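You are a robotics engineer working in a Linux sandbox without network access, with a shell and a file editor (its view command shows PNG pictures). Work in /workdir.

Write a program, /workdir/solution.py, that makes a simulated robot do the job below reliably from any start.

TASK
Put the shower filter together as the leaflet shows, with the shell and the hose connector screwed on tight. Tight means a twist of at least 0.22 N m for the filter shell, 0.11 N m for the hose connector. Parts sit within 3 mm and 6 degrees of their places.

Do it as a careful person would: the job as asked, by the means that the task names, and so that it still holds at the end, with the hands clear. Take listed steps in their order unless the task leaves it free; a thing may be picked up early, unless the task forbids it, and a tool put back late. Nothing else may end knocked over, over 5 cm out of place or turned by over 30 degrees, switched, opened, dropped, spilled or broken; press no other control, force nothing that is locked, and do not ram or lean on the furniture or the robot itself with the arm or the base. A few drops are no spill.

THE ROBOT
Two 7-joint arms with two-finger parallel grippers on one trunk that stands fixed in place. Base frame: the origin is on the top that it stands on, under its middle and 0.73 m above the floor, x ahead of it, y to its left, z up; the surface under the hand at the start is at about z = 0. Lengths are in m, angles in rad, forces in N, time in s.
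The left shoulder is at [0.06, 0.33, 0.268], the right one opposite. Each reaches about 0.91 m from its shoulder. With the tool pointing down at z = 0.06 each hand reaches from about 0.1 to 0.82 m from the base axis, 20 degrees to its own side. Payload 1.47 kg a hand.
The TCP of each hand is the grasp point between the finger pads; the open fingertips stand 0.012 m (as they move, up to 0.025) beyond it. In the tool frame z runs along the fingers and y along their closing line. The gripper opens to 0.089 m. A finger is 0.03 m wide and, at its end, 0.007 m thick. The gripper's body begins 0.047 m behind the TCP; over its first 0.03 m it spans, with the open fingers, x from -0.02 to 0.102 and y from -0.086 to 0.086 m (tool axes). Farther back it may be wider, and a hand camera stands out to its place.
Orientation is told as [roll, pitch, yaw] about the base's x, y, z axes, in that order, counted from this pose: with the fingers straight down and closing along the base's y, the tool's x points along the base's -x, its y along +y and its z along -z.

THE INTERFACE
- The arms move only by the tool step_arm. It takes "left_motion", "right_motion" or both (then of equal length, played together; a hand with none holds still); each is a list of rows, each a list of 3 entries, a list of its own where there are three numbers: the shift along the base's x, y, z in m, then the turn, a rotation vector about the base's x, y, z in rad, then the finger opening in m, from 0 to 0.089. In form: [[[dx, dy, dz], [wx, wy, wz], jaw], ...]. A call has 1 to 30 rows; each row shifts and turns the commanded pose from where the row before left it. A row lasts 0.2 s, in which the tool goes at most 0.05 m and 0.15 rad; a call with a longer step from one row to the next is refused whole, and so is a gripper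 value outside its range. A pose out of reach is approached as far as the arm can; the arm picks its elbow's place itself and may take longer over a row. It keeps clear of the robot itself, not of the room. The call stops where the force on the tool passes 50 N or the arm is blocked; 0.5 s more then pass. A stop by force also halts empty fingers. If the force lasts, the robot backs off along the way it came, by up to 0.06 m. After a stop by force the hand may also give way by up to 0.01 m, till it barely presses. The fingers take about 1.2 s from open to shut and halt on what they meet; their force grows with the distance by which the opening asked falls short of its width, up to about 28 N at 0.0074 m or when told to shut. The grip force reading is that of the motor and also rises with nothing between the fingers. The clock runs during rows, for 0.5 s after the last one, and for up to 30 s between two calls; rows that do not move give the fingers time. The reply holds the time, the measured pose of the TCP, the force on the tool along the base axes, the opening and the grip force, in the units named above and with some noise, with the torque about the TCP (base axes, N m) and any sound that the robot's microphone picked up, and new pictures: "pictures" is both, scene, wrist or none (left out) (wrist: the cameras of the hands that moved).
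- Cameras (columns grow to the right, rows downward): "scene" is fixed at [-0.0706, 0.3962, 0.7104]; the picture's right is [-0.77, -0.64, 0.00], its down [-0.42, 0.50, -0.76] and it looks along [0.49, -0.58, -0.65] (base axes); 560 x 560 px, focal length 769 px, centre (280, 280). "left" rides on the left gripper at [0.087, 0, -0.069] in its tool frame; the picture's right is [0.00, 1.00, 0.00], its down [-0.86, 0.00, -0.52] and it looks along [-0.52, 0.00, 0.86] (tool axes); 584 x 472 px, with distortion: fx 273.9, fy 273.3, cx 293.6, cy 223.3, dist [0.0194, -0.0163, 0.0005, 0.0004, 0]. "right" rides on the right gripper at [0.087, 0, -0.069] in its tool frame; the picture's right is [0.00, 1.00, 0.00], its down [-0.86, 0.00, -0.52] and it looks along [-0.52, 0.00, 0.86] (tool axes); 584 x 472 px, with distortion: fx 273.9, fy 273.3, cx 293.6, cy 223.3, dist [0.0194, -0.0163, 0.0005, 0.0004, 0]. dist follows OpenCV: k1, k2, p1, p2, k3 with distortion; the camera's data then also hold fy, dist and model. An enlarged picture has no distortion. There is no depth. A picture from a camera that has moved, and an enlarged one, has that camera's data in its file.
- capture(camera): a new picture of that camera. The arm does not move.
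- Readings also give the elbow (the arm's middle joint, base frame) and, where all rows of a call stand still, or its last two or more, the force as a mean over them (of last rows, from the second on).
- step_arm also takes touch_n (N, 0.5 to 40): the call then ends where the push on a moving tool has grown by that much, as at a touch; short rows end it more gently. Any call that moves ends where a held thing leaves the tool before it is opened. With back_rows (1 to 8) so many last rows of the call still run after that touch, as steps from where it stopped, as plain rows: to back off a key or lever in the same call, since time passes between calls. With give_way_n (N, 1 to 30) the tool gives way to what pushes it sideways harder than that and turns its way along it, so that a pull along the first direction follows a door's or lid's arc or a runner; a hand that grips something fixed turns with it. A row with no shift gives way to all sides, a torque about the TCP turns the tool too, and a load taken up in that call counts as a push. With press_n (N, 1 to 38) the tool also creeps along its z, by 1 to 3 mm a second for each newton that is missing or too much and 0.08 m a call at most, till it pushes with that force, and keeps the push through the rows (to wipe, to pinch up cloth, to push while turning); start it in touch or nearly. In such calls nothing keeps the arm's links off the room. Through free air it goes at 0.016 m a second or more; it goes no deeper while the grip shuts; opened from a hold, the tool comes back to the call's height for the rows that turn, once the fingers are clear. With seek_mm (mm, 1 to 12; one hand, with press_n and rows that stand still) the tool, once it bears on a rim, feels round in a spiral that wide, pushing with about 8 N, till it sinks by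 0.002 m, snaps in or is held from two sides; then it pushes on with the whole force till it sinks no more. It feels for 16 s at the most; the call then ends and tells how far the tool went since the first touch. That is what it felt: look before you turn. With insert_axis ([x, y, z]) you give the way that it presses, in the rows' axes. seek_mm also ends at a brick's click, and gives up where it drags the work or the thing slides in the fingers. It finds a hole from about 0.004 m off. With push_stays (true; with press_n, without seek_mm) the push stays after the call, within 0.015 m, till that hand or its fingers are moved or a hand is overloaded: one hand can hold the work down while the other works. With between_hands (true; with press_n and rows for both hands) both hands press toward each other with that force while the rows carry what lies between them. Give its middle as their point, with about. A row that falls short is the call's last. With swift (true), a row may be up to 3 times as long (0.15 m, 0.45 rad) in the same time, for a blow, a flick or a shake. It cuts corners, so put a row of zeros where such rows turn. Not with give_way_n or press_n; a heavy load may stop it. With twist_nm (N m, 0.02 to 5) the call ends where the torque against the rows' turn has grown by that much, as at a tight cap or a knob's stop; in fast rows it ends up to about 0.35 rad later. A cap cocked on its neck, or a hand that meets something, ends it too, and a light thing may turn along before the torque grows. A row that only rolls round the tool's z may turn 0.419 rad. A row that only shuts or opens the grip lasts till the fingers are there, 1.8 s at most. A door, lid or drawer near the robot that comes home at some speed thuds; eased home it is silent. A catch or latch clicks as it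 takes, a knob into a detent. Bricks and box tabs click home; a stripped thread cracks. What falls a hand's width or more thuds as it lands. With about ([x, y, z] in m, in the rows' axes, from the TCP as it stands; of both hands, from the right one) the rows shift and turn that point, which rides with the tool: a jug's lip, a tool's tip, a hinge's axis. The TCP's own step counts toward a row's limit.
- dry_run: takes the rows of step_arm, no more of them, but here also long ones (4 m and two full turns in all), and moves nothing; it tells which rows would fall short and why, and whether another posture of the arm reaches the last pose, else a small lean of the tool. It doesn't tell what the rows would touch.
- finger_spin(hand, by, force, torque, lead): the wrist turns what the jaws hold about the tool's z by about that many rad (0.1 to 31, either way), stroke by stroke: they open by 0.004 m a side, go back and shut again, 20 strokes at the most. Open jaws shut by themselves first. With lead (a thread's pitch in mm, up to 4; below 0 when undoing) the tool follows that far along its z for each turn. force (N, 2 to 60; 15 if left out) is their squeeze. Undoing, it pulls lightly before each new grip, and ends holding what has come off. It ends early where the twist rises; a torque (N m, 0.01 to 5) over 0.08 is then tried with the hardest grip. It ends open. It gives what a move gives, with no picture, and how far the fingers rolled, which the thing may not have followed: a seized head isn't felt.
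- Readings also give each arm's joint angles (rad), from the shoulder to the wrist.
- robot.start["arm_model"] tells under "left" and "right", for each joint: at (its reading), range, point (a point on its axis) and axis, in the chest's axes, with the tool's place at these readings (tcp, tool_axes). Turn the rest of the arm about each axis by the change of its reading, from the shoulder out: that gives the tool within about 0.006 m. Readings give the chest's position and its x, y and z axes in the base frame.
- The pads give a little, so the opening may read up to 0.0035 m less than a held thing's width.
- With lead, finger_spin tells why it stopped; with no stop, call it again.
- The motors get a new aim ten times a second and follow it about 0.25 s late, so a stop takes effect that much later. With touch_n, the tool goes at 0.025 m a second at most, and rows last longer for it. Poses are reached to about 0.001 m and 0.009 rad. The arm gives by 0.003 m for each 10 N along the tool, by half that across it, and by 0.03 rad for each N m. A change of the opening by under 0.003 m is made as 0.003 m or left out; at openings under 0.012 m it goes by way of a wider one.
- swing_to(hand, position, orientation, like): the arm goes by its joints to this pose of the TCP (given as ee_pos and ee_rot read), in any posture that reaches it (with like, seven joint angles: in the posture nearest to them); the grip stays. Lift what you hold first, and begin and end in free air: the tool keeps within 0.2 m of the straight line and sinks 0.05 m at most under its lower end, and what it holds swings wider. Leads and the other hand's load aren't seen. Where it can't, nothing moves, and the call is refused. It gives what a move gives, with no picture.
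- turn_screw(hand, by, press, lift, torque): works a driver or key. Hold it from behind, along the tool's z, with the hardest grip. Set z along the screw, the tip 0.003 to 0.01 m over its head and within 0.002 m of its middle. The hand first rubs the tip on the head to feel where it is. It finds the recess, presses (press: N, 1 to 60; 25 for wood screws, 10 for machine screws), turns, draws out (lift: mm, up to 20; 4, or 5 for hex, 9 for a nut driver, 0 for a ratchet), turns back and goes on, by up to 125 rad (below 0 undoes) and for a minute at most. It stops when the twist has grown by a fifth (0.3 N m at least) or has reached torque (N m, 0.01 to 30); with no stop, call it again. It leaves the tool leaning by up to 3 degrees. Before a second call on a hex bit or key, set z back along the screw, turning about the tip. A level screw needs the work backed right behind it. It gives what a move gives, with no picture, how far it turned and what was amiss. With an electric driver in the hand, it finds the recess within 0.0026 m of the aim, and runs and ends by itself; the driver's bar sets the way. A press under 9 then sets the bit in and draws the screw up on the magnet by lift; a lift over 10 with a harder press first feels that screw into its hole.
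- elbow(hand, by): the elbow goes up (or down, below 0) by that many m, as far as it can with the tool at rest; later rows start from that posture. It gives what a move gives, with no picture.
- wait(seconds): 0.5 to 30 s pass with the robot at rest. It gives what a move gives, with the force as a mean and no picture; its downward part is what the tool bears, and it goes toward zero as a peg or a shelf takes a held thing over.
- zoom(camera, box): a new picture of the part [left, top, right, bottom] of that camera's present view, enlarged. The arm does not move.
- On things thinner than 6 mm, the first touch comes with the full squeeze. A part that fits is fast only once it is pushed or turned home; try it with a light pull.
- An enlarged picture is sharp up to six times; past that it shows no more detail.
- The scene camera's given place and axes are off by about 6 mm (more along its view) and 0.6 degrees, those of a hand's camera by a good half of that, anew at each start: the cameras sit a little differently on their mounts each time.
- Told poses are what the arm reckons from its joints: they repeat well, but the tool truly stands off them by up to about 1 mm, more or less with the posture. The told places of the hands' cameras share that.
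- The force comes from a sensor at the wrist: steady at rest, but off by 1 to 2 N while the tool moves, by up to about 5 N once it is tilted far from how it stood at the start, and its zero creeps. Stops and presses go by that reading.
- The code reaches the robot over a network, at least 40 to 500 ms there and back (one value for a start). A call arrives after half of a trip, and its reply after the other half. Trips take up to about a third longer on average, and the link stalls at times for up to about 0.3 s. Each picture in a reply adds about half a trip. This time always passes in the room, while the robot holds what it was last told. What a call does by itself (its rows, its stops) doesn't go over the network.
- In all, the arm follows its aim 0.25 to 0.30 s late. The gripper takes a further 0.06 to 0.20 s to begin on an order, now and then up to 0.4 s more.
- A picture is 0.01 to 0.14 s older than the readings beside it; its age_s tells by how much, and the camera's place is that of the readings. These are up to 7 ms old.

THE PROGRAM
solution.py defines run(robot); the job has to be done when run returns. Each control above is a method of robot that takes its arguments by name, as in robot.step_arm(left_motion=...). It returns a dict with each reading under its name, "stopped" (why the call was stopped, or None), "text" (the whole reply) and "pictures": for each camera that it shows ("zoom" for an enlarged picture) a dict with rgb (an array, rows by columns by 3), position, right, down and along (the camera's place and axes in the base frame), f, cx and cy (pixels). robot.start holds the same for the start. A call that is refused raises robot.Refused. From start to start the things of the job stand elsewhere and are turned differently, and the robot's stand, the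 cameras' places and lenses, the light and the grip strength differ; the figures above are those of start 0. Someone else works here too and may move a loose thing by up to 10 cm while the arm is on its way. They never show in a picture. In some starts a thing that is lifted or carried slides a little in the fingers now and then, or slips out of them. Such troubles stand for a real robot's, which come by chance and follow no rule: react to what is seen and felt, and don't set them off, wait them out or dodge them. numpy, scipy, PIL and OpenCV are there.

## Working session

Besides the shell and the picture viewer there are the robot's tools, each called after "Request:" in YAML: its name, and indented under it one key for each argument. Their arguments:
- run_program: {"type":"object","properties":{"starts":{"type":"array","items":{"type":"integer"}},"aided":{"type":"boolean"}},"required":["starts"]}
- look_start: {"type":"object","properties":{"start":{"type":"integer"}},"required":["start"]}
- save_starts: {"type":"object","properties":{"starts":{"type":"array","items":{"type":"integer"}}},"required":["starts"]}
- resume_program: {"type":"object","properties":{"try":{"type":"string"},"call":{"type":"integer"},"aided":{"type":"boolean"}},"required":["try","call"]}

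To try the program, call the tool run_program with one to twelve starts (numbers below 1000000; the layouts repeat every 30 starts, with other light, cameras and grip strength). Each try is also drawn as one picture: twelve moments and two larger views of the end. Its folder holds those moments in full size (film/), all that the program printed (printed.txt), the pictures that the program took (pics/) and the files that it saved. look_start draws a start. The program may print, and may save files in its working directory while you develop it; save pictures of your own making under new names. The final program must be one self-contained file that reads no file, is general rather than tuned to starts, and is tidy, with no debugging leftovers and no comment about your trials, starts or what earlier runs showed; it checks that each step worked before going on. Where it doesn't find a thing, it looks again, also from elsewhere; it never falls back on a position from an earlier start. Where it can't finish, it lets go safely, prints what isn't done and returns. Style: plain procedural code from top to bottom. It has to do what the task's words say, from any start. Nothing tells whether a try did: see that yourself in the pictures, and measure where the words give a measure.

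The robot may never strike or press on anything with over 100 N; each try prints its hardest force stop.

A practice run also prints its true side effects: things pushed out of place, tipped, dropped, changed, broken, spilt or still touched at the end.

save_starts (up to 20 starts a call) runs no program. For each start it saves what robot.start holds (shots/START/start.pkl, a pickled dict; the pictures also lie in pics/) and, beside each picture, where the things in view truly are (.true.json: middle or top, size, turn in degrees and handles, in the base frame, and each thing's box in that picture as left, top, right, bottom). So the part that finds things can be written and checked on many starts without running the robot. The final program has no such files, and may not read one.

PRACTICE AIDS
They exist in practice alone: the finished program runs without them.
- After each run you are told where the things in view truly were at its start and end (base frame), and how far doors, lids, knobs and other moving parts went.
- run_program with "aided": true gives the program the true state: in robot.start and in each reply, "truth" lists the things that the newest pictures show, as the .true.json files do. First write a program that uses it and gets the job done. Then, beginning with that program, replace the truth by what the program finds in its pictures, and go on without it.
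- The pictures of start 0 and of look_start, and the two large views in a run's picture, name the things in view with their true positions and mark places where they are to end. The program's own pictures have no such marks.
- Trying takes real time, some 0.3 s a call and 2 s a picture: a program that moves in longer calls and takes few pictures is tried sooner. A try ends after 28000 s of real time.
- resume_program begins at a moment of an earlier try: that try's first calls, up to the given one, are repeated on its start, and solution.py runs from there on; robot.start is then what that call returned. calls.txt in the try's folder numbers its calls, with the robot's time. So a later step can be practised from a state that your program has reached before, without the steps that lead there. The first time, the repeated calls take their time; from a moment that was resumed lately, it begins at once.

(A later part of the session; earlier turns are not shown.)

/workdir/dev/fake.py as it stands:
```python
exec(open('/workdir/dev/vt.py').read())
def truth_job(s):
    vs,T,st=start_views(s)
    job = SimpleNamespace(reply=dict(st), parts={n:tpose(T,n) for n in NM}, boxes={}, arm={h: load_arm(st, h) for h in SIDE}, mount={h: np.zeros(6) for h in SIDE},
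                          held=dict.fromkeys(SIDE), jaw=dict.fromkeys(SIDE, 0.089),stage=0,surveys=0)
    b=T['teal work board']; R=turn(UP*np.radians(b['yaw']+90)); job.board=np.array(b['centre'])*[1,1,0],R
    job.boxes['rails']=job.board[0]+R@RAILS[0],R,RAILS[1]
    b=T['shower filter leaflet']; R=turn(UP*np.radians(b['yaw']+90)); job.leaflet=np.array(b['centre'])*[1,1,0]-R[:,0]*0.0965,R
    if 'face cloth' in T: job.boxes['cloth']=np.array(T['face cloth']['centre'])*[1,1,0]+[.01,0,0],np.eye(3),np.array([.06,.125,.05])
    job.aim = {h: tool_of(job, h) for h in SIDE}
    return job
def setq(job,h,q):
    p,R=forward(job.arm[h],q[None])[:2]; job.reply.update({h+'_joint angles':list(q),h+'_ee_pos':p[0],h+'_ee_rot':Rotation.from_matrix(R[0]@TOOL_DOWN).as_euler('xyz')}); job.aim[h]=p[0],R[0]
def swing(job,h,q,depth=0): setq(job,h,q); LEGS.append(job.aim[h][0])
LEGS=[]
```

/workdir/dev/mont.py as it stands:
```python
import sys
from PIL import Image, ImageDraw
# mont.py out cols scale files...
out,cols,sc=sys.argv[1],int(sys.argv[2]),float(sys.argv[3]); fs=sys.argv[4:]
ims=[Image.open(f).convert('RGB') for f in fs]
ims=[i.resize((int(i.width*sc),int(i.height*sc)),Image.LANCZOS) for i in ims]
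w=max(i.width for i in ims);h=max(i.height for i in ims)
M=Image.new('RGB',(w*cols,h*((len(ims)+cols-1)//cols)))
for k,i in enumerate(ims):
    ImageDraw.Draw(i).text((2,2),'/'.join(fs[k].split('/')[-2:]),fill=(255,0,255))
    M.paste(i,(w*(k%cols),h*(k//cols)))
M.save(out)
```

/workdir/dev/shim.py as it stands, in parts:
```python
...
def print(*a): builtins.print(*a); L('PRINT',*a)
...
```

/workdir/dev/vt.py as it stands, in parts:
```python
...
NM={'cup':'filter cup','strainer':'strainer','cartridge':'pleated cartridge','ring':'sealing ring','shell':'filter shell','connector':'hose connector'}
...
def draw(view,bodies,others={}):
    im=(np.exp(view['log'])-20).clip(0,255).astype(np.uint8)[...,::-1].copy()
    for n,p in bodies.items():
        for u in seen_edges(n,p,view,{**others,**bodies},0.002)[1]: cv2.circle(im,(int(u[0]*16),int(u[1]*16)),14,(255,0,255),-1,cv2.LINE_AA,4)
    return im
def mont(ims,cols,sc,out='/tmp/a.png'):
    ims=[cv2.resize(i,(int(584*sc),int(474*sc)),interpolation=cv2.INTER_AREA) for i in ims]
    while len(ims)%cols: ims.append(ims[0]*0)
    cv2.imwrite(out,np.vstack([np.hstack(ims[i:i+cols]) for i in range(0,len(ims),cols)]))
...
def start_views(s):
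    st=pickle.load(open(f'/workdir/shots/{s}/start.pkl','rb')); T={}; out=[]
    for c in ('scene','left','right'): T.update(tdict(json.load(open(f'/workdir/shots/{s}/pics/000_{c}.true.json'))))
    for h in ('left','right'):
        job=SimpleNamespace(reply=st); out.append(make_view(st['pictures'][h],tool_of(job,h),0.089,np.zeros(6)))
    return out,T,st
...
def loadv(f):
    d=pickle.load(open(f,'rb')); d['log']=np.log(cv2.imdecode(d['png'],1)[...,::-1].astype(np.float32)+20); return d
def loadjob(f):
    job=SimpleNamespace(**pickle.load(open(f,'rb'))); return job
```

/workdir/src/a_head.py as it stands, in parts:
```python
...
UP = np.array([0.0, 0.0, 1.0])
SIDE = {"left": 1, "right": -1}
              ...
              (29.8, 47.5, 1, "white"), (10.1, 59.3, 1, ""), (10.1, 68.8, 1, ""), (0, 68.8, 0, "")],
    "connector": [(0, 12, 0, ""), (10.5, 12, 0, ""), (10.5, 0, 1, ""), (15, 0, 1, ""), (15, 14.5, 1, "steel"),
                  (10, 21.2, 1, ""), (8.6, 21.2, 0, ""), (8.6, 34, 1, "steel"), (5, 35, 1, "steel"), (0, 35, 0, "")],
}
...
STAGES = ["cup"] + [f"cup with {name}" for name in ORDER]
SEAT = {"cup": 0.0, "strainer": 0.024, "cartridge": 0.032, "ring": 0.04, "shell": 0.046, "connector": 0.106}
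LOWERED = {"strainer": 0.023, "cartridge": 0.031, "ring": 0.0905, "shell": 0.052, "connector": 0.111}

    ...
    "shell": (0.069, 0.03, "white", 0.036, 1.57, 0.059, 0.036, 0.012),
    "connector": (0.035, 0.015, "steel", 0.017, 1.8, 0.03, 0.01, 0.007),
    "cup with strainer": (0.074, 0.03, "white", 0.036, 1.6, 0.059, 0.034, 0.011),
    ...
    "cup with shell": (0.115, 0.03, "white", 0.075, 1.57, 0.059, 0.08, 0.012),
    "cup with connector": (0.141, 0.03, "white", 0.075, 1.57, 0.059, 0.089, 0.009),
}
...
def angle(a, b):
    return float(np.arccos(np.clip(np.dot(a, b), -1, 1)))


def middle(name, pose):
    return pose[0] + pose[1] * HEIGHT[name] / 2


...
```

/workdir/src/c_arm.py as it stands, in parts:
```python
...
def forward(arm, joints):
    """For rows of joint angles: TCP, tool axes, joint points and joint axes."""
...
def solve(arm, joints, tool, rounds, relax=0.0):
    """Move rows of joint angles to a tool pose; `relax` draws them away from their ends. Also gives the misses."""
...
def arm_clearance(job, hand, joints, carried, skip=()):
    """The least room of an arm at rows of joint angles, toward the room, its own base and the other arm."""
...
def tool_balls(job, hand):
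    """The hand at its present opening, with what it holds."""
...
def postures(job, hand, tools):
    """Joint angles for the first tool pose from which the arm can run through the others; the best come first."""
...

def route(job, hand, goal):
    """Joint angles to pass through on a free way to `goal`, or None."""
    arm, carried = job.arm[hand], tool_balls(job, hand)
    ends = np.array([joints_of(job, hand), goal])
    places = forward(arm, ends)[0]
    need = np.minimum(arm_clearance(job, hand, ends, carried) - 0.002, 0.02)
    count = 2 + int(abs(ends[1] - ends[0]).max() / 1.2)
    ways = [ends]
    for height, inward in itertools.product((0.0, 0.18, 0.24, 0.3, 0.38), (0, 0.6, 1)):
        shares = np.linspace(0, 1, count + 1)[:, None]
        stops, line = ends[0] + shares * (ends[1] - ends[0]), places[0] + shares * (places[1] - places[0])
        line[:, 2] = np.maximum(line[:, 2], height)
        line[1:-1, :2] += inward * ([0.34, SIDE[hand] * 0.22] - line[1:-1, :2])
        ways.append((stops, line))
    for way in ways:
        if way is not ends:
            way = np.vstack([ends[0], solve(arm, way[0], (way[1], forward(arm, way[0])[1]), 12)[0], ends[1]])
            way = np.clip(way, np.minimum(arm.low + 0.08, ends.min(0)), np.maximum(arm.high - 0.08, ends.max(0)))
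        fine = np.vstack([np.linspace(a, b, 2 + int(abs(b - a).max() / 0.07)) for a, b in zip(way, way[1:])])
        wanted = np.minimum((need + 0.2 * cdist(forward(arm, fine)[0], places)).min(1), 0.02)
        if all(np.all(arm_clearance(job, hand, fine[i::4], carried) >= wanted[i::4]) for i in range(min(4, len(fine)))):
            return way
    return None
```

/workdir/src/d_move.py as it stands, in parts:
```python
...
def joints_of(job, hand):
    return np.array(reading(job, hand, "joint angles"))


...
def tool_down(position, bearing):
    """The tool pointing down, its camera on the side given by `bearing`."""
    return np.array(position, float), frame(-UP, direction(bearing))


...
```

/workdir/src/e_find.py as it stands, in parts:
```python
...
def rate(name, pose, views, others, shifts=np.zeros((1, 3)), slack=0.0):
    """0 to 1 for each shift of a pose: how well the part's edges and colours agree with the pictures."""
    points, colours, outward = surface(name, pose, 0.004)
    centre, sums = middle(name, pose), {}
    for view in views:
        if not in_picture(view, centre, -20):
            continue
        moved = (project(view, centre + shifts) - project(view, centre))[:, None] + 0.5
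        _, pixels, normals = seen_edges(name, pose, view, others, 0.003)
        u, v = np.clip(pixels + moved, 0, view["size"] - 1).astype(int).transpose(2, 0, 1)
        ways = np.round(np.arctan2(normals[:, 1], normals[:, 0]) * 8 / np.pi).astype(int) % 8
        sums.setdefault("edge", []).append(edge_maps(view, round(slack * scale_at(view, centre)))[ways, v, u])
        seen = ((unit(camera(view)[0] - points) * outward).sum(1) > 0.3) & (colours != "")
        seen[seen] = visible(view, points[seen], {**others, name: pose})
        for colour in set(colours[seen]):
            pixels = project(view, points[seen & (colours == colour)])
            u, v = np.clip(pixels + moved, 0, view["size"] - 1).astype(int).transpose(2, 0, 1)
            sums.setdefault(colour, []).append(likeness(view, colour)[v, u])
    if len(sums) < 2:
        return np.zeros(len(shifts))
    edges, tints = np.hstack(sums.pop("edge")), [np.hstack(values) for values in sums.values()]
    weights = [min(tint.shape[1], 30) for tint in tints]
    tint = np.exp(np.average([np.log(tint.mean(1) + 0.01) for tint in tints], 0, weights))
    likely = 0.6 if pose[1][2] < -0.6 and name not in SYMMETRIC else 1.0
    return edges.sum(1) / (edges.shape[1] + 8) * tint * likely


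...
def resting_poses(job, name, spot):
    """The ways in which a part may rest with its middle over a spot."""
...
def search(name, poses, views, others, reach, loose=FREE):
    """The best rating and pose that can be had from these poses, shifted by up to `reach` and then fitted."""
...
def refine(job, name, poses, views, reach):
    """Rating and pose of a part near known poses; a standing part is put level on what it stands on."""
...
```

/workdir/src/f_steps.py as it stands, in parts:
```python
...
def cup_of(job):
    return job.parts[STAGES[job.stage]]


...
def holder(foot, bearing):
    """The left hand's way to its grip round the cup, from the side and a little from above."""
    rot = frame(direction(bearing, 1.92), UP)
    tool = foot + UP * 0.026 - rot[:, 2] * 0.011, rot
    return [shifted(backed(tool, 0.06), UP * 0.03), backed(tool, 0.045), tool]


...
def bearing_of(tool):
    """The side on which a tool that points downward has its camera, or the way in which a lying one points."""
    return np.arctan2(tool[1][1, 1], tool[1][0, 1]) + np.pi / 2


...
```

```bash
cd /workdir && W=200 dev/lg 023_start0 230 293 | uniq -c -f2 | cut -c5-; W=200 dev/lg 023_start17 25 100 | sed 's/cpu.*//' | uniq -c -f2 | cut -c5-
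```

```text
  1  230 457 add_part connector
  1  230 457 take connector
  1  239 473 SEE connector 0.23 1 [480.8 -7.2 -0.0] tilt 0.0 err[-6.2 -2.2 4.5] t109
  1  242 477 SEE connector 0.27 2 [480.0 2.7 17.1] tilt 101.3 err[-6.8 -9.5 0.7] t109
  1  242 477 PRINT Trying again: the right hand finds no free way to its work.
  1  242 477 let_go
  1  246 481 survey
  1  254 491 find_parts
  1  254 491 find_parts -> cpu 14.3
  1  254 491 FOUND cup with shell [269.9 1.6 10.1] tilt 0.3 err[-0.0 -0.5 0.1] t0
  1  254 491 FOUND connector [471.0 -8.0 17.7] tilt 102.0 err[0.8 0.1 1.1] t109
  1  254 491 add_part connector
  1  254 491 take connector
  1  258 514 SEE connector 0.26 1 [481.0 -7.2 -0.0] tilt 0.0 err[-6.0 -2.2 4.5] t109
  1  261 518 SEE connector 0.30 2 [480.0 2.9 16.7] tilt 100.0 err[-6.7 -9.4 0.7] t109
  1  261 518 PRINT Trying again: the right hand finds no free way to its work.
  1  261 518 let_go
  1  265 522 survey
  1  273 532 find_parts
  1  273 532 find_parts -> cpu 12.1
  1  273 532 FOUND cup with shell [269.6 1.8 10.1] tilt 0.4 err[-0.3 -0.3 0.1] t0
  1  273 532 FOUND connector [471.3 -7.0 17.6] tilt 101.3 err[1.5 -1.3 1.1] t109
  1  273 532 add_part connector
  1  273 532 take connector
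  1  277 553 SEE connector 0.24 1 [481.3 -6.8 0.0] tilt 0.0 err[-5.7 -1.8 4.5] t109
  1  280 557 SEE connector 0.28 2 [470.4 -10.2 16.0] tilt 103.7 err[0.1 -1.6 -1.2] t109
  1  282 562 .step_ r touch=4 [470.8 -10.7 34.8] [0.00 0.16 0.20] F[1.2 -0.3 0.1] M[0.04 0.18 0.00] w44.4 g0 conn[487 -5 13] y124 t109 cup[270 2 38] y-53 t0
  1  283 564 .step_ r [471.1 -10.5 35.4] [0.00 0.16 0.20] F[0.9 -0.5 0.6] M[0.03 0.17 0.00] w29.3 g28 conn[486 -7 13] y122 t109 cup[270 2 38] y-53 t0
  1  284 566 .step_ r [470.6 -10.3 84.7] [0.00 0.16 0.20] F[0.9 0.1 -0.4] M[-0.01 0.13 0.01] w29.3 g28 conn[486 -7 63] y122 t109 cup[270 2 38] y-53 t0
  1  285 566 HELD connector 0.00 [469.9 -10.0 65.3] tilt 103.7 err[0.6 0.6 -1.9] t109 d[0.0 0.0 0.0] was [469.9 -10.0 65.3] tilt 103.7 err[0.6 0.6 -1.9] t109
  1  285 566 PRINT Trying again: the connector is not in the hand as it should be.
  1  285 566 let_go
  1  288 572 .step_ r [470.6 -10.3 200.8] [0.00 0.16 0.20] F[0.9 0.0 0.1] M[0.00 0.13 0.01] w29.3 g28 conn[486 -7 179] y122 t109 cup[270 2 38] y-53 t0
  1  288 572 set_down right
  1  289 574 .swing r [353.0 -48.7 97.2] [0.00 0.15 0.00] F[0.6 -0.1 -0.6] M[0.00 0.11 0.00] w29.3 g28 conn[369 -48 75] y110 t108 cup[270 2 38] y-53 t0
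  1  290 580 .step_ r touch=2.5 [353.8 -48.4 45.4] [0.00 0.15 -0.00] F[0.7 -0.4 0.6] M[0.03 0.13 0.01] w29.3 g28 conn[369 -48 23] y110 t108 cup[270 2 38] y-53 t0 row 27: TOUCH
  1  293 587 PRINT Not fitted: connector
  1  293 587 END cpu 75
  1  25 51 SEE ring 0.83 1 [273.0 -129.2 17.0] tilt 0.0 err[4.0 -6.2 -0.0] t0
  1  25 51 MOUNT [3.8 -2.9 -4.9 1.8 6.0 -1.1]
  1  25 51 add_part strainer
  1  25 51 take cup
  1  26 55 calibrate left
  1  28 59 SEE cartridge 0.74 1 [390.7 35.4 10.0] tilt 0.0 err[0.7 -2.6 -0.0] t0
  1  30 62 SEE cartridge 0.71 1 [388.9 36.9 10.0] tilt 0.0 err[-1.1 -1.1 -0.0] t0
  1  32 64 SEE cartridge 0.66 1 [387.8 40.0 10.0] tilt 0.0 err[-2.2 2.0 -0.0] t0
  1  34 66 SEE cartridge 0.49 1 [390.3 41.2 10.0] tilt 0.0 err[0.3 3.2 -0.0] t0
  1  36 69 SEE cartridge 0.75 1 [393.2 40.7 10.0] tilt 0.0 err[3.2 2.7 -0.0] t0
  1  38 71 SEE cartridge 0.70 1 [393.7 40.0 10.0] tilt 0.0 err[3.7 2.0 -0.0] t0
  1  38 71 MOUNT [-1.1 -1.5 -3.0 3.3 2.0 -2.9]
  1  42 76 SEE cup 0.65 1 [400.8 270.5 28.9] tilt 89.5 err[0.2 1.3 0.1] t90
  1  45 80 SEE cup 0.66 2 [400.7 270.5 28.8] tilt 89.4 err[0.2 1.2 0.1] t90
  1  47 85 .step_ l touch=4 [405.3 310.8 36.1] [-0.00 0.81 1.44] F[-0.4 -0.9 1.3] M[0.20 -0.06 0.04] w72.9 g0 stra[176 36 32] y-67 t24 cup[404 297 29] y-8 t90
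  1  48 87 .step_ l [405.3 311.0 36.1] [-0.00 0.81 1.44] F[-0.5 -0.8 1.9] M[0.22 -0.06 0.04] w58.1 g28 stra[176 36 32] y-67 t24 cup[404 297 29] y-8 t90
  1  49 89 .step_ l [404.8 311.2 87.0] [-0.00 0.81 1.44] F[-0.7 -1.2 -0.1] M[0.24 -0.10 0.08] w58.1 g28 stra[176 36 32] y-67 t24 cup[403 298 80] y-8 t90
  1  50 89 HELD cup 0.46 [399.8 271.0 78.3] tilt 88.6 err[0.5 0.7 -0.0] t90 d[-1.2 0.5 0.8] was [400.2 270.7 79.7] tilt 89.4 err[0.7 0.4 1.0] t90
  1  50 89 set_down left
  1  51 92 .swing l [405.3 311.6 180.9] [-0.01 0.81 1.44] F[-0.8 -0.9 0.0] M[0.20 -0.10 0.10] w58.1 g28 stra[176 36 32] y-67 t24 cup[404 298 174] y-8 t90
  1  52 93 .swing l [365.3 201.7 179.9] [0.46 0.33 1.20] F[-1.3 -1.4 0.1] M[0.20 -0.29 -0.09] w58.1 g28 stra[176 36 32] y-67 t24 cup[356 196 169] y-68 t67
  1  53 95 .swing l [325.3 92.4 179.8] [0.46 -0.27 0.76] F[-0.4 0.7 -0.8] M[-0.13 -0.05 -0.03] w58.1 g28 stra[176 36 32] y-67 t24 cup[320 95 166] y-107 t36
  1  54 96 .swing l [286.4 -16.4 180.0] [0.00 -0.75 0.53] F[1.3 2.0 -1.8] M[-0.18 0.14 -0.13] w58.1 g28 stra[176 36 32] y-67 t24 cup[291 -14 166] y-138 t1
  1  55 98 .swing l [286.3 -16.7 100.7] [0.01 -0.75 0.52] F[1.3 2.1 -1.7] M[-0.20 0.15 -0.14] w58.1 g28 stra[176 36 32] y-67 t24 cup[291 -14 87] y-139 t1
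  1  56 104 .step_ l touch=2.5 [285.8 -17.2 52.0] [0.01 -0.75 0.52] F[1.2 2.0 -0.2] M[-0.21 0.12 -0.14] w58.1 g28 stra[176 36 32] y-67 t24 cup[291 -14 38] y-139 t1 row 26: TOUCH
  1  59 107 SEE cup 0.65 1 [292.5 -13.0 10.0] tilt 0.0 err[2.5 1.0 0.0] t0
  1  59 107 take strainer
 16  62 113 travel -> False 
  1  62 113 PRINT Trying again: the right hand finds no free way to its work.
  1  62 113 let_go
  1  66 117 survey
  1  74 127 find_parts
  1  74 127 find_parts -> 
  1  74 127 FOUND cup [290.3 -12.0 10.4] tilt 1.0 err[0.7 1.9 0.4] t0
  1  74 127 FOUND shell [413.7 -126.1 10.4] tilt 0.7 err[0.8 1.5 -0.1] t0
  1  74 127 FOUND cartridge [390.2 36.6 10.6] tilt 2.6 err[0.7 -0.2 0.6] t0
  1  74 127 FOUND ring [268.6 -121.0 17.5] tilt 1.5 err[-0.4 1.9 0.5] t0
  1  74 127 FOUND connector [408.9 109.5 10.4] tilt 1.6 err[1.6 1.1 -0.1] t0
  1  74 127 FOUND strainer [187.3 36.0 8.4] tilt 22.7 err[1.6 0.0 -0.5] t24
  1  74 127 add_part strainer
  1  74 127 take strainer
 12  76 148 travel -> False 
  1  78 151 SEE strainer 0.74 1 [186.8 35.6 8.6] tilt 23.2 err[1.0 -0.3 -0.4] t24
  1  81 155 SEE strainer 0.77 2 [186.8 35.5 9.2] tilt 23.3 err[1.0 -0.4 0.2] t24
  1  82 155 SEE cup 0.83 1 [291.5 -15.2 10.0] tilt 0.0 err[1.5 -1.2 -0.0] t0
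 11  82 155 travel -> False 
  1  84 161 .step_ r touch=4 [176.3 35.2 66.8] [-0.00 0.25 3.13] F[0.2 0.2 0.5] M[-0.04 0.04 0.01] w26.1 g0 stra[176 36 32] y-67 t24 cup[290 -14 38] y-139 t0
  1  85 162 .step_ r [176.2 35.1 66.8] [-0.00 0.25 3.13] F[0.0 0.4 0.6] M[-0.05 0.02 0.02] w11.9 g28 stra[176 35 32] y-67 t24 cup[290 -14 38] y-139 t0
  1  86 164 .step_ r [175.3 35.4 117.0] [-0.00 0.25 3.13] F[0.2 0.2 0.1] M[-0.03 0.05 0.01] w11.9 g28 stra[175 36 82] y-67 t24 cup[290 -14 38] y-139 t0
  1  87 164 HELD strainer 0.60 [185.7 35.1 58.2] tilt 23.5 err[0.8 0.3 -0.9] t24 d[-0.5 0.7 1.1] was [185.9 35.8 59.4] tilt 23.3 err[1.1 0.9 0.4] t24
  1  87 164 set_down right
  1  88 167 .swing r [308.4 105.7 117.3] [-0.01 -0.15 3.14] F[-0.2 0.1 0.5] M[-0.01 -0.05 0.01] w11.9 g28 stra[294 106 85] y-64 t1 cup[290 -14 38] y-139 t0
  1  89 173 .step_ r touch=2.5 [308.6 105.7 67.5] [-0.01 -0.15 3.14] F[0.1 0.2 0.4] M[-0.03 -0.02 0.03] w11.9 g27 stra[294 106 35] y-64 t0 cup[290 -14 38] y-139 t0 row 27: TOUCH
  1  92 176 SEE strainer 0.71 1 [295.2 105.5 10.0] tilt 0.0 err[1.2 -0.5 -0.0] t0
  1  92 176 take strainer
  1  95 178 SEE strainer 0.74 1 [295.2 105.8 10.0] tilt 0.0 err[1.2 -0.2 -0.0] t0
  1  96 178 SEE cup 0.80 1 [291.6 -15.1 10.0] tilt 0.0 err[1.6 -1.1 0.0] t0
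  1  96 178 SEE cartridge 0.74 1 [391.8 36.7 10.0] tilt 0.0 err[1.8 -1.3 -0.0] t0
  1  96 178 SEE connector 0.44 1 [409.3 106.6 10.0] tilt 0.0 err[2.3 -1.4 -0.5] t0
  1  98 183 .step_ r touch=4 [295.4 105.8 68.6] [3.14] F[0.0 0.3 0.5] M[-0.05 -0.01 0.02] w25.7 g0 stra[294 106 35] y-64 t0 cup[290 -14 38] y-139 t0
  1  99 185 .step_ r [295.4 105.8 68.8] [3.14] F[0.0 0.1 1.0] M[-0.05 0.01 0.01] w11.9 g28 stra[294 106 35] y-64 t0 cup[290 -14 38] y-139 t0
  1  100 187 .step_ r [295.5 105.2 118.4] [3.14] F[0.2 0.3 0.2] M[-0.05 0.02 0.01] w11.9 g28 stra[294 105 85] y-64 t0 cup[290 -14 38] y-139 t0
```

```bash
cd /workdir && python dev/mont.py /tmp/a.png 3 0.8 runs/023_start0/v0239* runs/023_start0/v0242*.jpg runs/023_start0/v0280*.jpg runs/023_start0/v0285*.jpg 2>&1 | tail -1; python dev/mont.py /tmp/a.png 3 0.8 runs/023_start0/v0239*.jpg runs/023_start0/v0242*.jpg runs/023_start0/v0280*.jpg runs/023_start0/v0285*.jpg
```

```text
PIL.UnidentifiedImageError: cannot identify image file 'runs/023_start0/v0239_60_connector.pkl'
```

View /tmp/a.png

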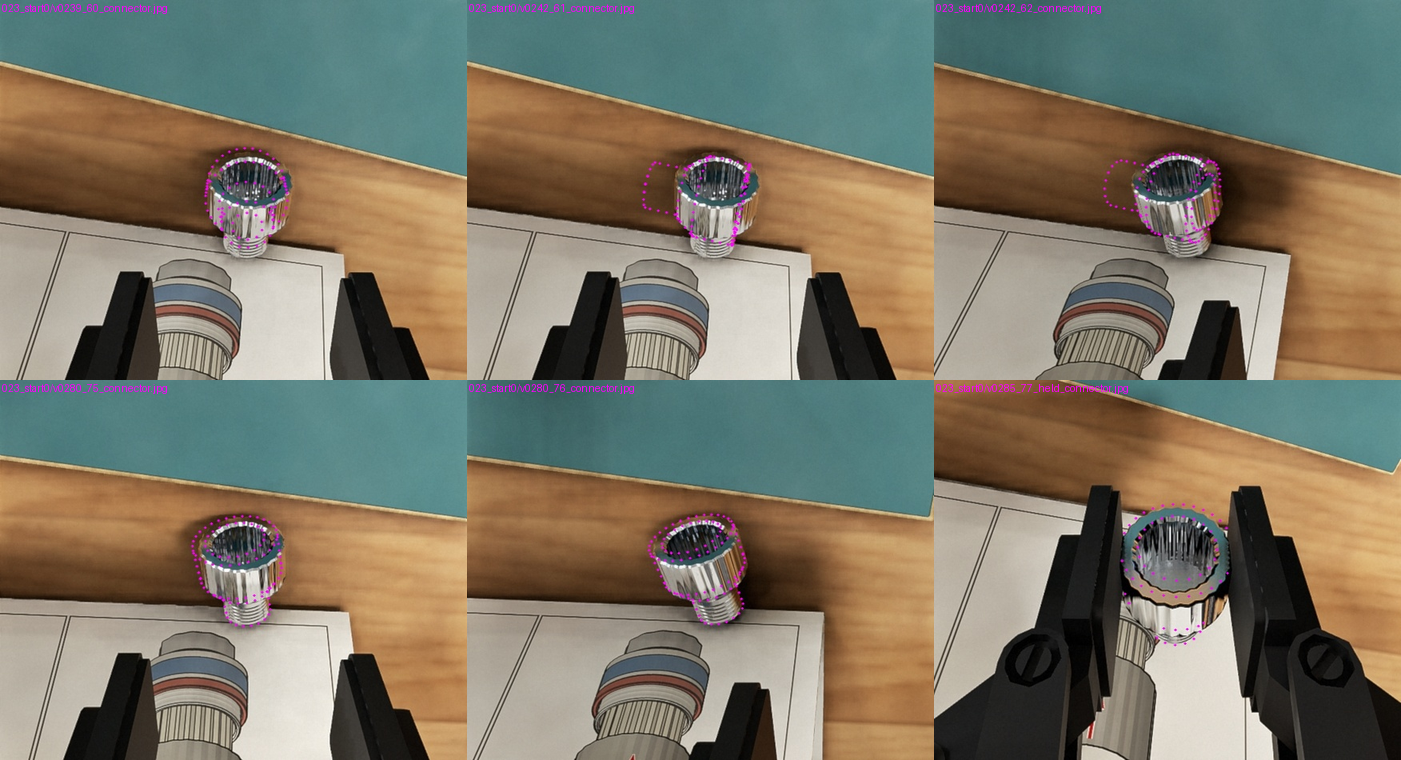

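```bash
cd /workdir && cat dev/dims.py | head -40; cat > /tmp/t.py <<'E'
exec(open('/workdir/dev/vt.py').read())
fs=['runs/023_start0/v0285_77_held_connector.pkl','runs/023_start0/v0280_76_connector.pkl']+sorted(glob.glob('runs/023_start24/v*connector.pkl'))[0:8:2]+sorted(glob.glob('runs/023_start2/v*connector.pkl'))[0:9:4]
mont([draw(loadv(f),loadv(f)['bodies'])[100:380,120:465] for f in fs],3,0.75)
E
python /tmp/t.py
```

```text
exec(open('dev/vt.py').read())
# per-corner residuals (dr,dz) of a part's section, from views where it stands with known height
name=sys.argv[1]; rows=[]; nv=0
S=np.array([c[:2] for c in SECTIONS[name]],float)/1000
for f in sorted(sum([glob.glob(d+'/v*_'+name+'.pkl') for d in sys.argv[2:]],[])):
    v=loadv(f)
    if name not in v['bodies'] or not v['mount'].any(): continue
    t=v['truth'][NM[name]]
    if t['tilt']>1: continue
    oth={k:p for k,p in v['others'].items()}
    p=np.array(t['centre'])-UP*HEIGHT[name]/2,UP
    if abs(p[0][2]-0.01)<0.001: p[0][2]=0.01
    p=fit(name,p,[v],oth,LEVEL); q=fit(name,p,[v],oth,(0.01,0.01,1e-6))
    print(f[-32:],'dist %.0f'%(np.linalg.norm(camera(v)[0]-middle(name,p))*1000),(middle(name,p)-t['centre'])*1000,(q[0]-p[0])*1000,'%.2f'%rate(name,p,[v],oth)[0])
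    pts,way,miss,clear=match_edges(name,p,v,oth,0.0007); o=pts-p[0]; r=np.hypot(o[:,0],o[:,1]); k=cdist(np.c_[r,o[:,2]],S); idx=np.where(k.min(1)<1e-5,k.argmin(1),-1-k.argmin(1))
    rows.append(np.c_[idx,(way[:,:2]*o[:,:2]).sum(1)/r,way[:,2],miss*1000,clear])
rows=np.vstack(rows)
for i in np.unique(rows[:,0]).astype(int):
    R=rows[rows[:,0]==i]; w=R[:,4].copy()
    for _ in range(5):
        x=np.linalg.solve(R[:,1:3].T@(R[:,1:3]*w[:,None])+np.eye(2)*0.3,R[:,1:3].T@(w*R[:,3])); e=R[:,3]-R[:,1:3]@x; w=R[:,4]/(1+(e/0.3)**2)
    print('corner' if i>=0 else 'silh',SECTIONS[name][i if i>=0 else -1-i],len(R),'clear %.2f'%R[:,4].mean(),'d',x,'rms %.2f'%np.sqrt((w*e*e).sum()/w.sum()))
```

View /tmp/a.png

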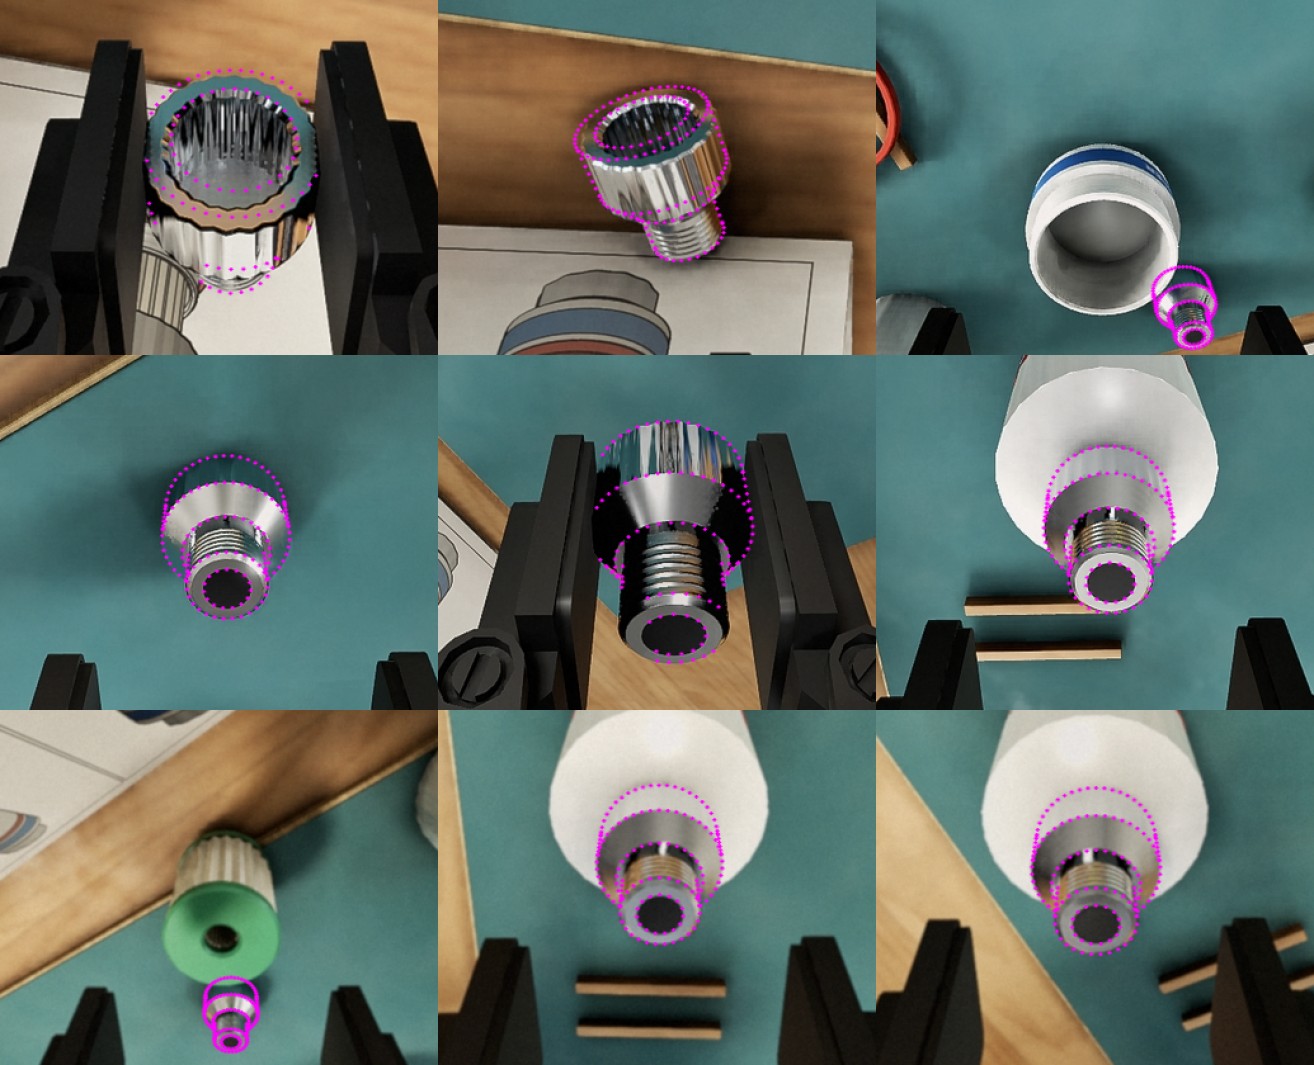

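```bash
cd /workdir && python - <<'E'
import re
s=open('src/a_head.py').read()
s=s.replace('''[(0, 12, 0, ""), (10.5, 12, 0, ""), (10.5, 0, 1, ""), (15, 0, 1, ""), (15, 14.5, 1, "steel"),
                  (10, 21.2, 1, ""), (8.6, 21.2, 0, ""), (8.6, 34, 1, "steel"), (5, 35, 1, "steel"), (0, 35, 0, "")],''','''[(0, 14, 0, ""), (10.8, 14, 0, "steel"), (10.8, 0, 1, ""), (14.7, 0, 1, "steel"),
                  (14.7, 14.5, 1, "steel"), (10, 21.2, 1, ""), (8.6, 21.2, 0, "steel"), (8.6, 34, 1, "steel"),
                  (5, 35, 1, "steel"), (0, 35, 0, "")],''')
s=s.replace('"steel", 0.017, 1.8,','"steel", 0.017, 1.9,').replace('"connector": 0.106}','"connector": 0.1025}').replace('"connector": 0.111}','"connector": 0.105}').replace('(0.141, 0.03,','(0.1375, 0.03,')
open('src/a_head.py','w').write(s)
s=open('src/e_find.py').read()
s=s.replace('''    centre, sums = middle(name, pose), {}
''','''    colours[(colours == "steel") & (outward[:, 2] < 0.45)] = ""  # these faces mirror the table
    centre, sums = middle(name, pose), {}
''')
open('src/e_find.py','w').write(s)
E
cat > /tmp/t.py <<'E'
exec(open('/workdir/dev/vt.py').read())
job=loadjob('runs/023_start0/job_273_take.pkl')
def err(v,p): t=v['truth'][NM['connector']]; return '%s tilt %.0f/%d'%((middle('connector',p)-t['centre'])*1000,np.degrees(angle(p[1],UP)),t['tilt'])
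for c in ('0239','0242','0258','0261','0277','0280'):
    vs=[loadv(f) for f in sorted(glob.glob(f'runs/023_start0/v{c}*.pkl'))]
    poses=resting_poses(job,'connector',middle('connector',job.parts['connector']))
    r,p=refine(job,'connector',[poses[0],job.parts['connector']] if len(vs)==1 else poses,vs,0.015 if len(vs)==1 else 0.027); print(c,'%.2f'%r,err(vs[0],p),'upright %.2f'%refine(job,'connector',poses[:1],vs,0.015)[0],sorted(['%.2f'%search('connector',[q],vs,{},0.027)[0] for q in poses])[-8:])
v=loadv('runs/023_start0/v0285_77_held_connector.pkl'); r,p=search('connector',[v['bodies']['connector']],[v],{},0.003); print(r,err(v,p))
for f in sorted(glob.glob('runs/023_start2*/v*connector.pkl')):
    v=loadv(f); r,p=search('connector',[v['bodies']['connector']],[v],v['others'],0.003); print(f[14:],'%.2f'%r,err(v,p))
E
python /tmp/t.py
```

```text
0239 0.40 [ 1.73 -0.47 -0.75] tilt 104/109 upright 0.20 ['0.20', '0.21', '0.23', '0.24', '0.28', '0.28', '0.31', '0.33']
0242 0.43 [-0.76 -0.59  1.15] tilt 109/109 upright 0.21 ['0.25', '0.25', '0.25', '0.28', '0.28', '0.28', '0.39', '0.43']
0258 0.39 [ 1.58 -0.65 -0.68] tilt 104/109 upright 0.24 ['0.24', '0.24', '0.26', '0.27', '0.27', '0.29', '0.29', '0.36']
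0261 0.42 [-0.63 -0.68  0.84] tilt 109/109 upright 0.25 ['0.24', '0.24', '0.24', '0.25', '0.26', '0.30', '0.37', '0.42']
0277 0.42 [ 1.57 -0.75 -0.46] tilt 104/109 upright 0.24 ['0.24', '0.25', '0.26', '0.27', '0.27', '0.28', '0.34', '0.35']
0280 0.39 [-0.43 -0.76  0.74] tilt 109/109 upright 0.23 ['0.23', '0.24', '0.25', '0.26', '0.27', '0.28', '0.32', '0.39']
0.4563504739062981 [ 1.64  0.47 -2.  ] tilt 108/109
2/v0085_31_connector.pkl 0.48 [ 0.21 -0.52  0.01] tilt 1/0
2/v0257_68_connector.pkl 0.53 [ 0.23 -0.77  0.14] tilt 1/0
2/v0263_70_held_connector.pkl 0.63 [0.11 0.11 0.44] tilt 1/0
2/v0266_71_held_connector.pkl 0.56 [-0.08  0.36  0.77] tilt 1/0
2/v0274_73_connector.pkl 0.51 [-0.69 -0.48 -0.1 ] tilt 1/0
2/v0277_74_connector.pkl 0.52 [-0.68 -0.34  0.17] tilt 1/0
2/v0277_75_connector.pkl 0.52 [-0.89 -0.08  0.85] tilt 1/0
2/v0315_76_connector.pkl 0.42 [-0.64  0.72 -0.22] tilt 1/0
2/v0318_77_connector.pkl 0.45 [-0.42  1.04  0.36] tilt 1/0
2/v0318_78_connector.pkl 0.52 [-0.59  0.74 -0.25] tilt 1/0
2/v0328_79_connector.pkl 0.48 [-0.63  0.18 -0.01] tilt 1/0
2/v0331_80_connector.pkl 0.47 [-0.62  0.01  0.33] tilt 0/0
2/v0331_81_connector.pkl 0.49 [-0.33  0.18  0.76] tilt 1/0
24/v0029_13_connector.pkl 0.64 [ 0.54  0.05 -0.  ] tilt 2/0
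24/v0091_33_connector.pkl 0.62 [ 0.78 -0.03 -0.02] tilt 2/0
24/v0224_64_connector.pkl 0.54 [0.92 0.14 1.05] tilt 1/0
24/v0230_66_held_connector.pkl 0.61 [1.35 1.06 0.93] tilt 1/0
24/v0232_67_held_connector.pkl 0.60 [ 0.62 -0.7   0.71] tilt 1/0
24/v0240_69_connector.pkl 0.53 [-0.71  0.26  1.2 ] tilt 1/0
24/v0243_70_connector.pkl 0.54 [-0.71  0.72  2.  ] tilt 1/0
24/v0243_71_connector.pkl 0.53 [-0.9   0.9   2.16] tilt 1/0
24/v0271_72_connector.pkl 0.48 [-0.64 -0.63  1.83] tilt 0/0
24/v0274_73_connector.pkl 0.48 [-0.6  -0.62  1.76] tilt 0/0
24/v0274_74_connector.pkl 0.52 [-0.83 -0.08  1.72] tilt 0/0
24/v0282_75_connector.pkl 0.49 [ 0.98 -0.93  1.73] tilt 1/0
24/v0285_76_connector.pkl 0.48 [ 0.89 -0.48  0.91] tilt 1/0
24/v0285_77_connector.pkl 0.51 [ 0.38 -0.58  1.31] tilt 0/0
```

```bash
cd /workdir && python - <<'E'
s=open('src/c_arm.py').read()
i=s.index('def route(')
s=s[:i]+'''def detours(arm, ends, side):
    """Ways between two postures: the direct one, then lifted and drawn-in ones, then ones that stray from these."""
    yield ends
    places, rng = forward(arm, ends)[0], np.random.default_rng(0)
    count = 3 + int(abs(ends[1] - ends[0]).max() / 1.2)
    for stray, height, inward in itertools.product((0, 0.4, 0.6, 0.8, 1.0), (0.0, 0.18, 0.24, 0.3, 0.38), (0, 0.6, 1)):
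        stops, line = np.linspace(*ends, count), np.linspace(*places, count)
        line[:, 2] = np.maximum(line[:, 2], height)
        line[1:-1, :2] += inward * ([0.34, side * 0.22] - line[1:-1, :2]) + stray * rng.uniform(-0.1, 0.1, 2)
        stops[1:-1] += stray * rng.uniform(-1, 1, 7)
        way = np.vstack([ends[0], solve(arm, stops, (line, forward(arm, stops)[1]), 12)[0], ends[1]])
        yield np.clip(way, np.minimum(arm.low + 0.08, ends.min(0)), np.maximum(arm.high - 0.08, ends.max(0)))


def route(job, hand, goal):
    """Joint angles to pass through on a free way to `goal`, or None."""
    arm, carried = job.arm[hand], tool_balls(job, hand)
    ends = np.array([joints_of(job, hand), goal])
    places = forward(arm, ends)[0]
    need = np.minimum(arm_clearance(job, hand, ends, carried) - 0.002, 0.02)
    for way in detours(arm, ends, SIDE[hand]):
        fine = np.vstack([np.linspace(a, b, 2 + int(abs(b - a).max() / 0.07)) for a, b in zip(way, way[1:])])
        wanted = np.minimum((need + 0.2 * cdist(forward(arm, fine)[0], places)).min(1), 0.02)
        if all(np.all(arm_clearance(job, hand, fine[i::4], carried) >= wanted[i::4]) for i in range(min(4, len(fine)))):
            return way
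    return None


'''
open('src/c_arm.py','w').write(s)
E
time python /tmp/t.py >/dev/null; cat > /tmp/t.py <<'E'
exec(open('/workdir/dev/fake.py').read())
_d=detours
def detours(*a):
    global K
    for K,w in enumerate(_d(*a)): yield w
for s,n in ((2,239),(17,258),(0,230),(24,219)):
    job=loadjob(f'/workdir/runs/023_start{s}/job_{n}_add_part.pkl'); job.reply=dict(start_views(s)[2])
    aim=dict(job.aim)
    setq(job,'right',postures(job,'right',[aim['right']])[0])
    tool = tool_down([0.33, 0.52, 0.33], 0.6)
    setq(job,'left',postures(job,'left',[tool])[0])
    foot=cup_of(job)[0]; b=bearing_of(aim['left'])
    Q=postures(job,'left',holder(foot,b))[:12:3]
    print([route(job,'left',q) is not None and K for q in Q])
    for q in Q:
        q=solve(job.arm['left'],q[None],aim['left'],20)[0][0]; setq(job,'left',q)
        P=postures(job,'left',[tool])
        print(q,arm_clearance(job,'left',q[None],tool_balls(job,'left'))*1000,[route(job,'left',p) is not None and K for p in P[:12:3]])
E
time python /tmp/t.py
```

```text
[0, 0, 0]
[ 2.07 -1.51 -1.77  2.65  1.94 -0.23  2.59] [28.19] [32, 32, 32, 32]
[ 1.28  0.23 -0.81  2.83  1.89  1.33 -2.94] [28.19] [1, 0, 0, 1]
[ 1.99 -1.37 -1.86  2.92  0.66 -0.12 -2.44] [28.19] [18, 18, 18, 18]
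[0, 0, 0, 0]
[ 2.07 -1.65 -1.76  2.43  2.17 -0.43  2.27] [27.36] [44, 32, 32, 32]
[ 1.98 -1.26 -1.87  2.82  0.51  0.07 -2.29] [27.36] [0, 0, 0, 0]
[ 0.65  0.24 -0.31  2.7   1.73  1.25 -2.91] [27.36] [0, 0, 0, 0]
[ 2.04 -1.11 -1.81  2.75  1.05  0.18 -2.69] [27.36] [0, 0, 0, 0]
[0, 0, 0]
[ 1.97 -1.64 -1.78  2.53  2.17 -0.43  2.26] [28.66] [0, 0, 0, 0]
[ 1.74 -1.47 -2.23  2.85 -1.    0.2  -1.24] [28.66] [0, 0, 0, 0]
[ 1.7  -1.53 -2.25  2.83 -1.13  0.26 -1.15] [28.66] [0, 0, 16, 16]
[0, 0, 11]
[ 1.51  0.28 -0.93  2.82  1.99  1.36 -2.9 ] [27.57] [0, 0, 0, 1]
[ 1.08  0.2  -0.53  2.81  1.95  1.25 -2.94] [27.57] [1, 1, 1, 0]
[ 2.2  -1.3  -2.3   2.85 -0.99 -0.26 -1.12] [27.57] [18, 18, 16, 16]
real	0m13.664s
user	0m13.609s
sys	0m0.168s

real	0m7.929s
user	0m8.005s
sys	0m0.047s
```

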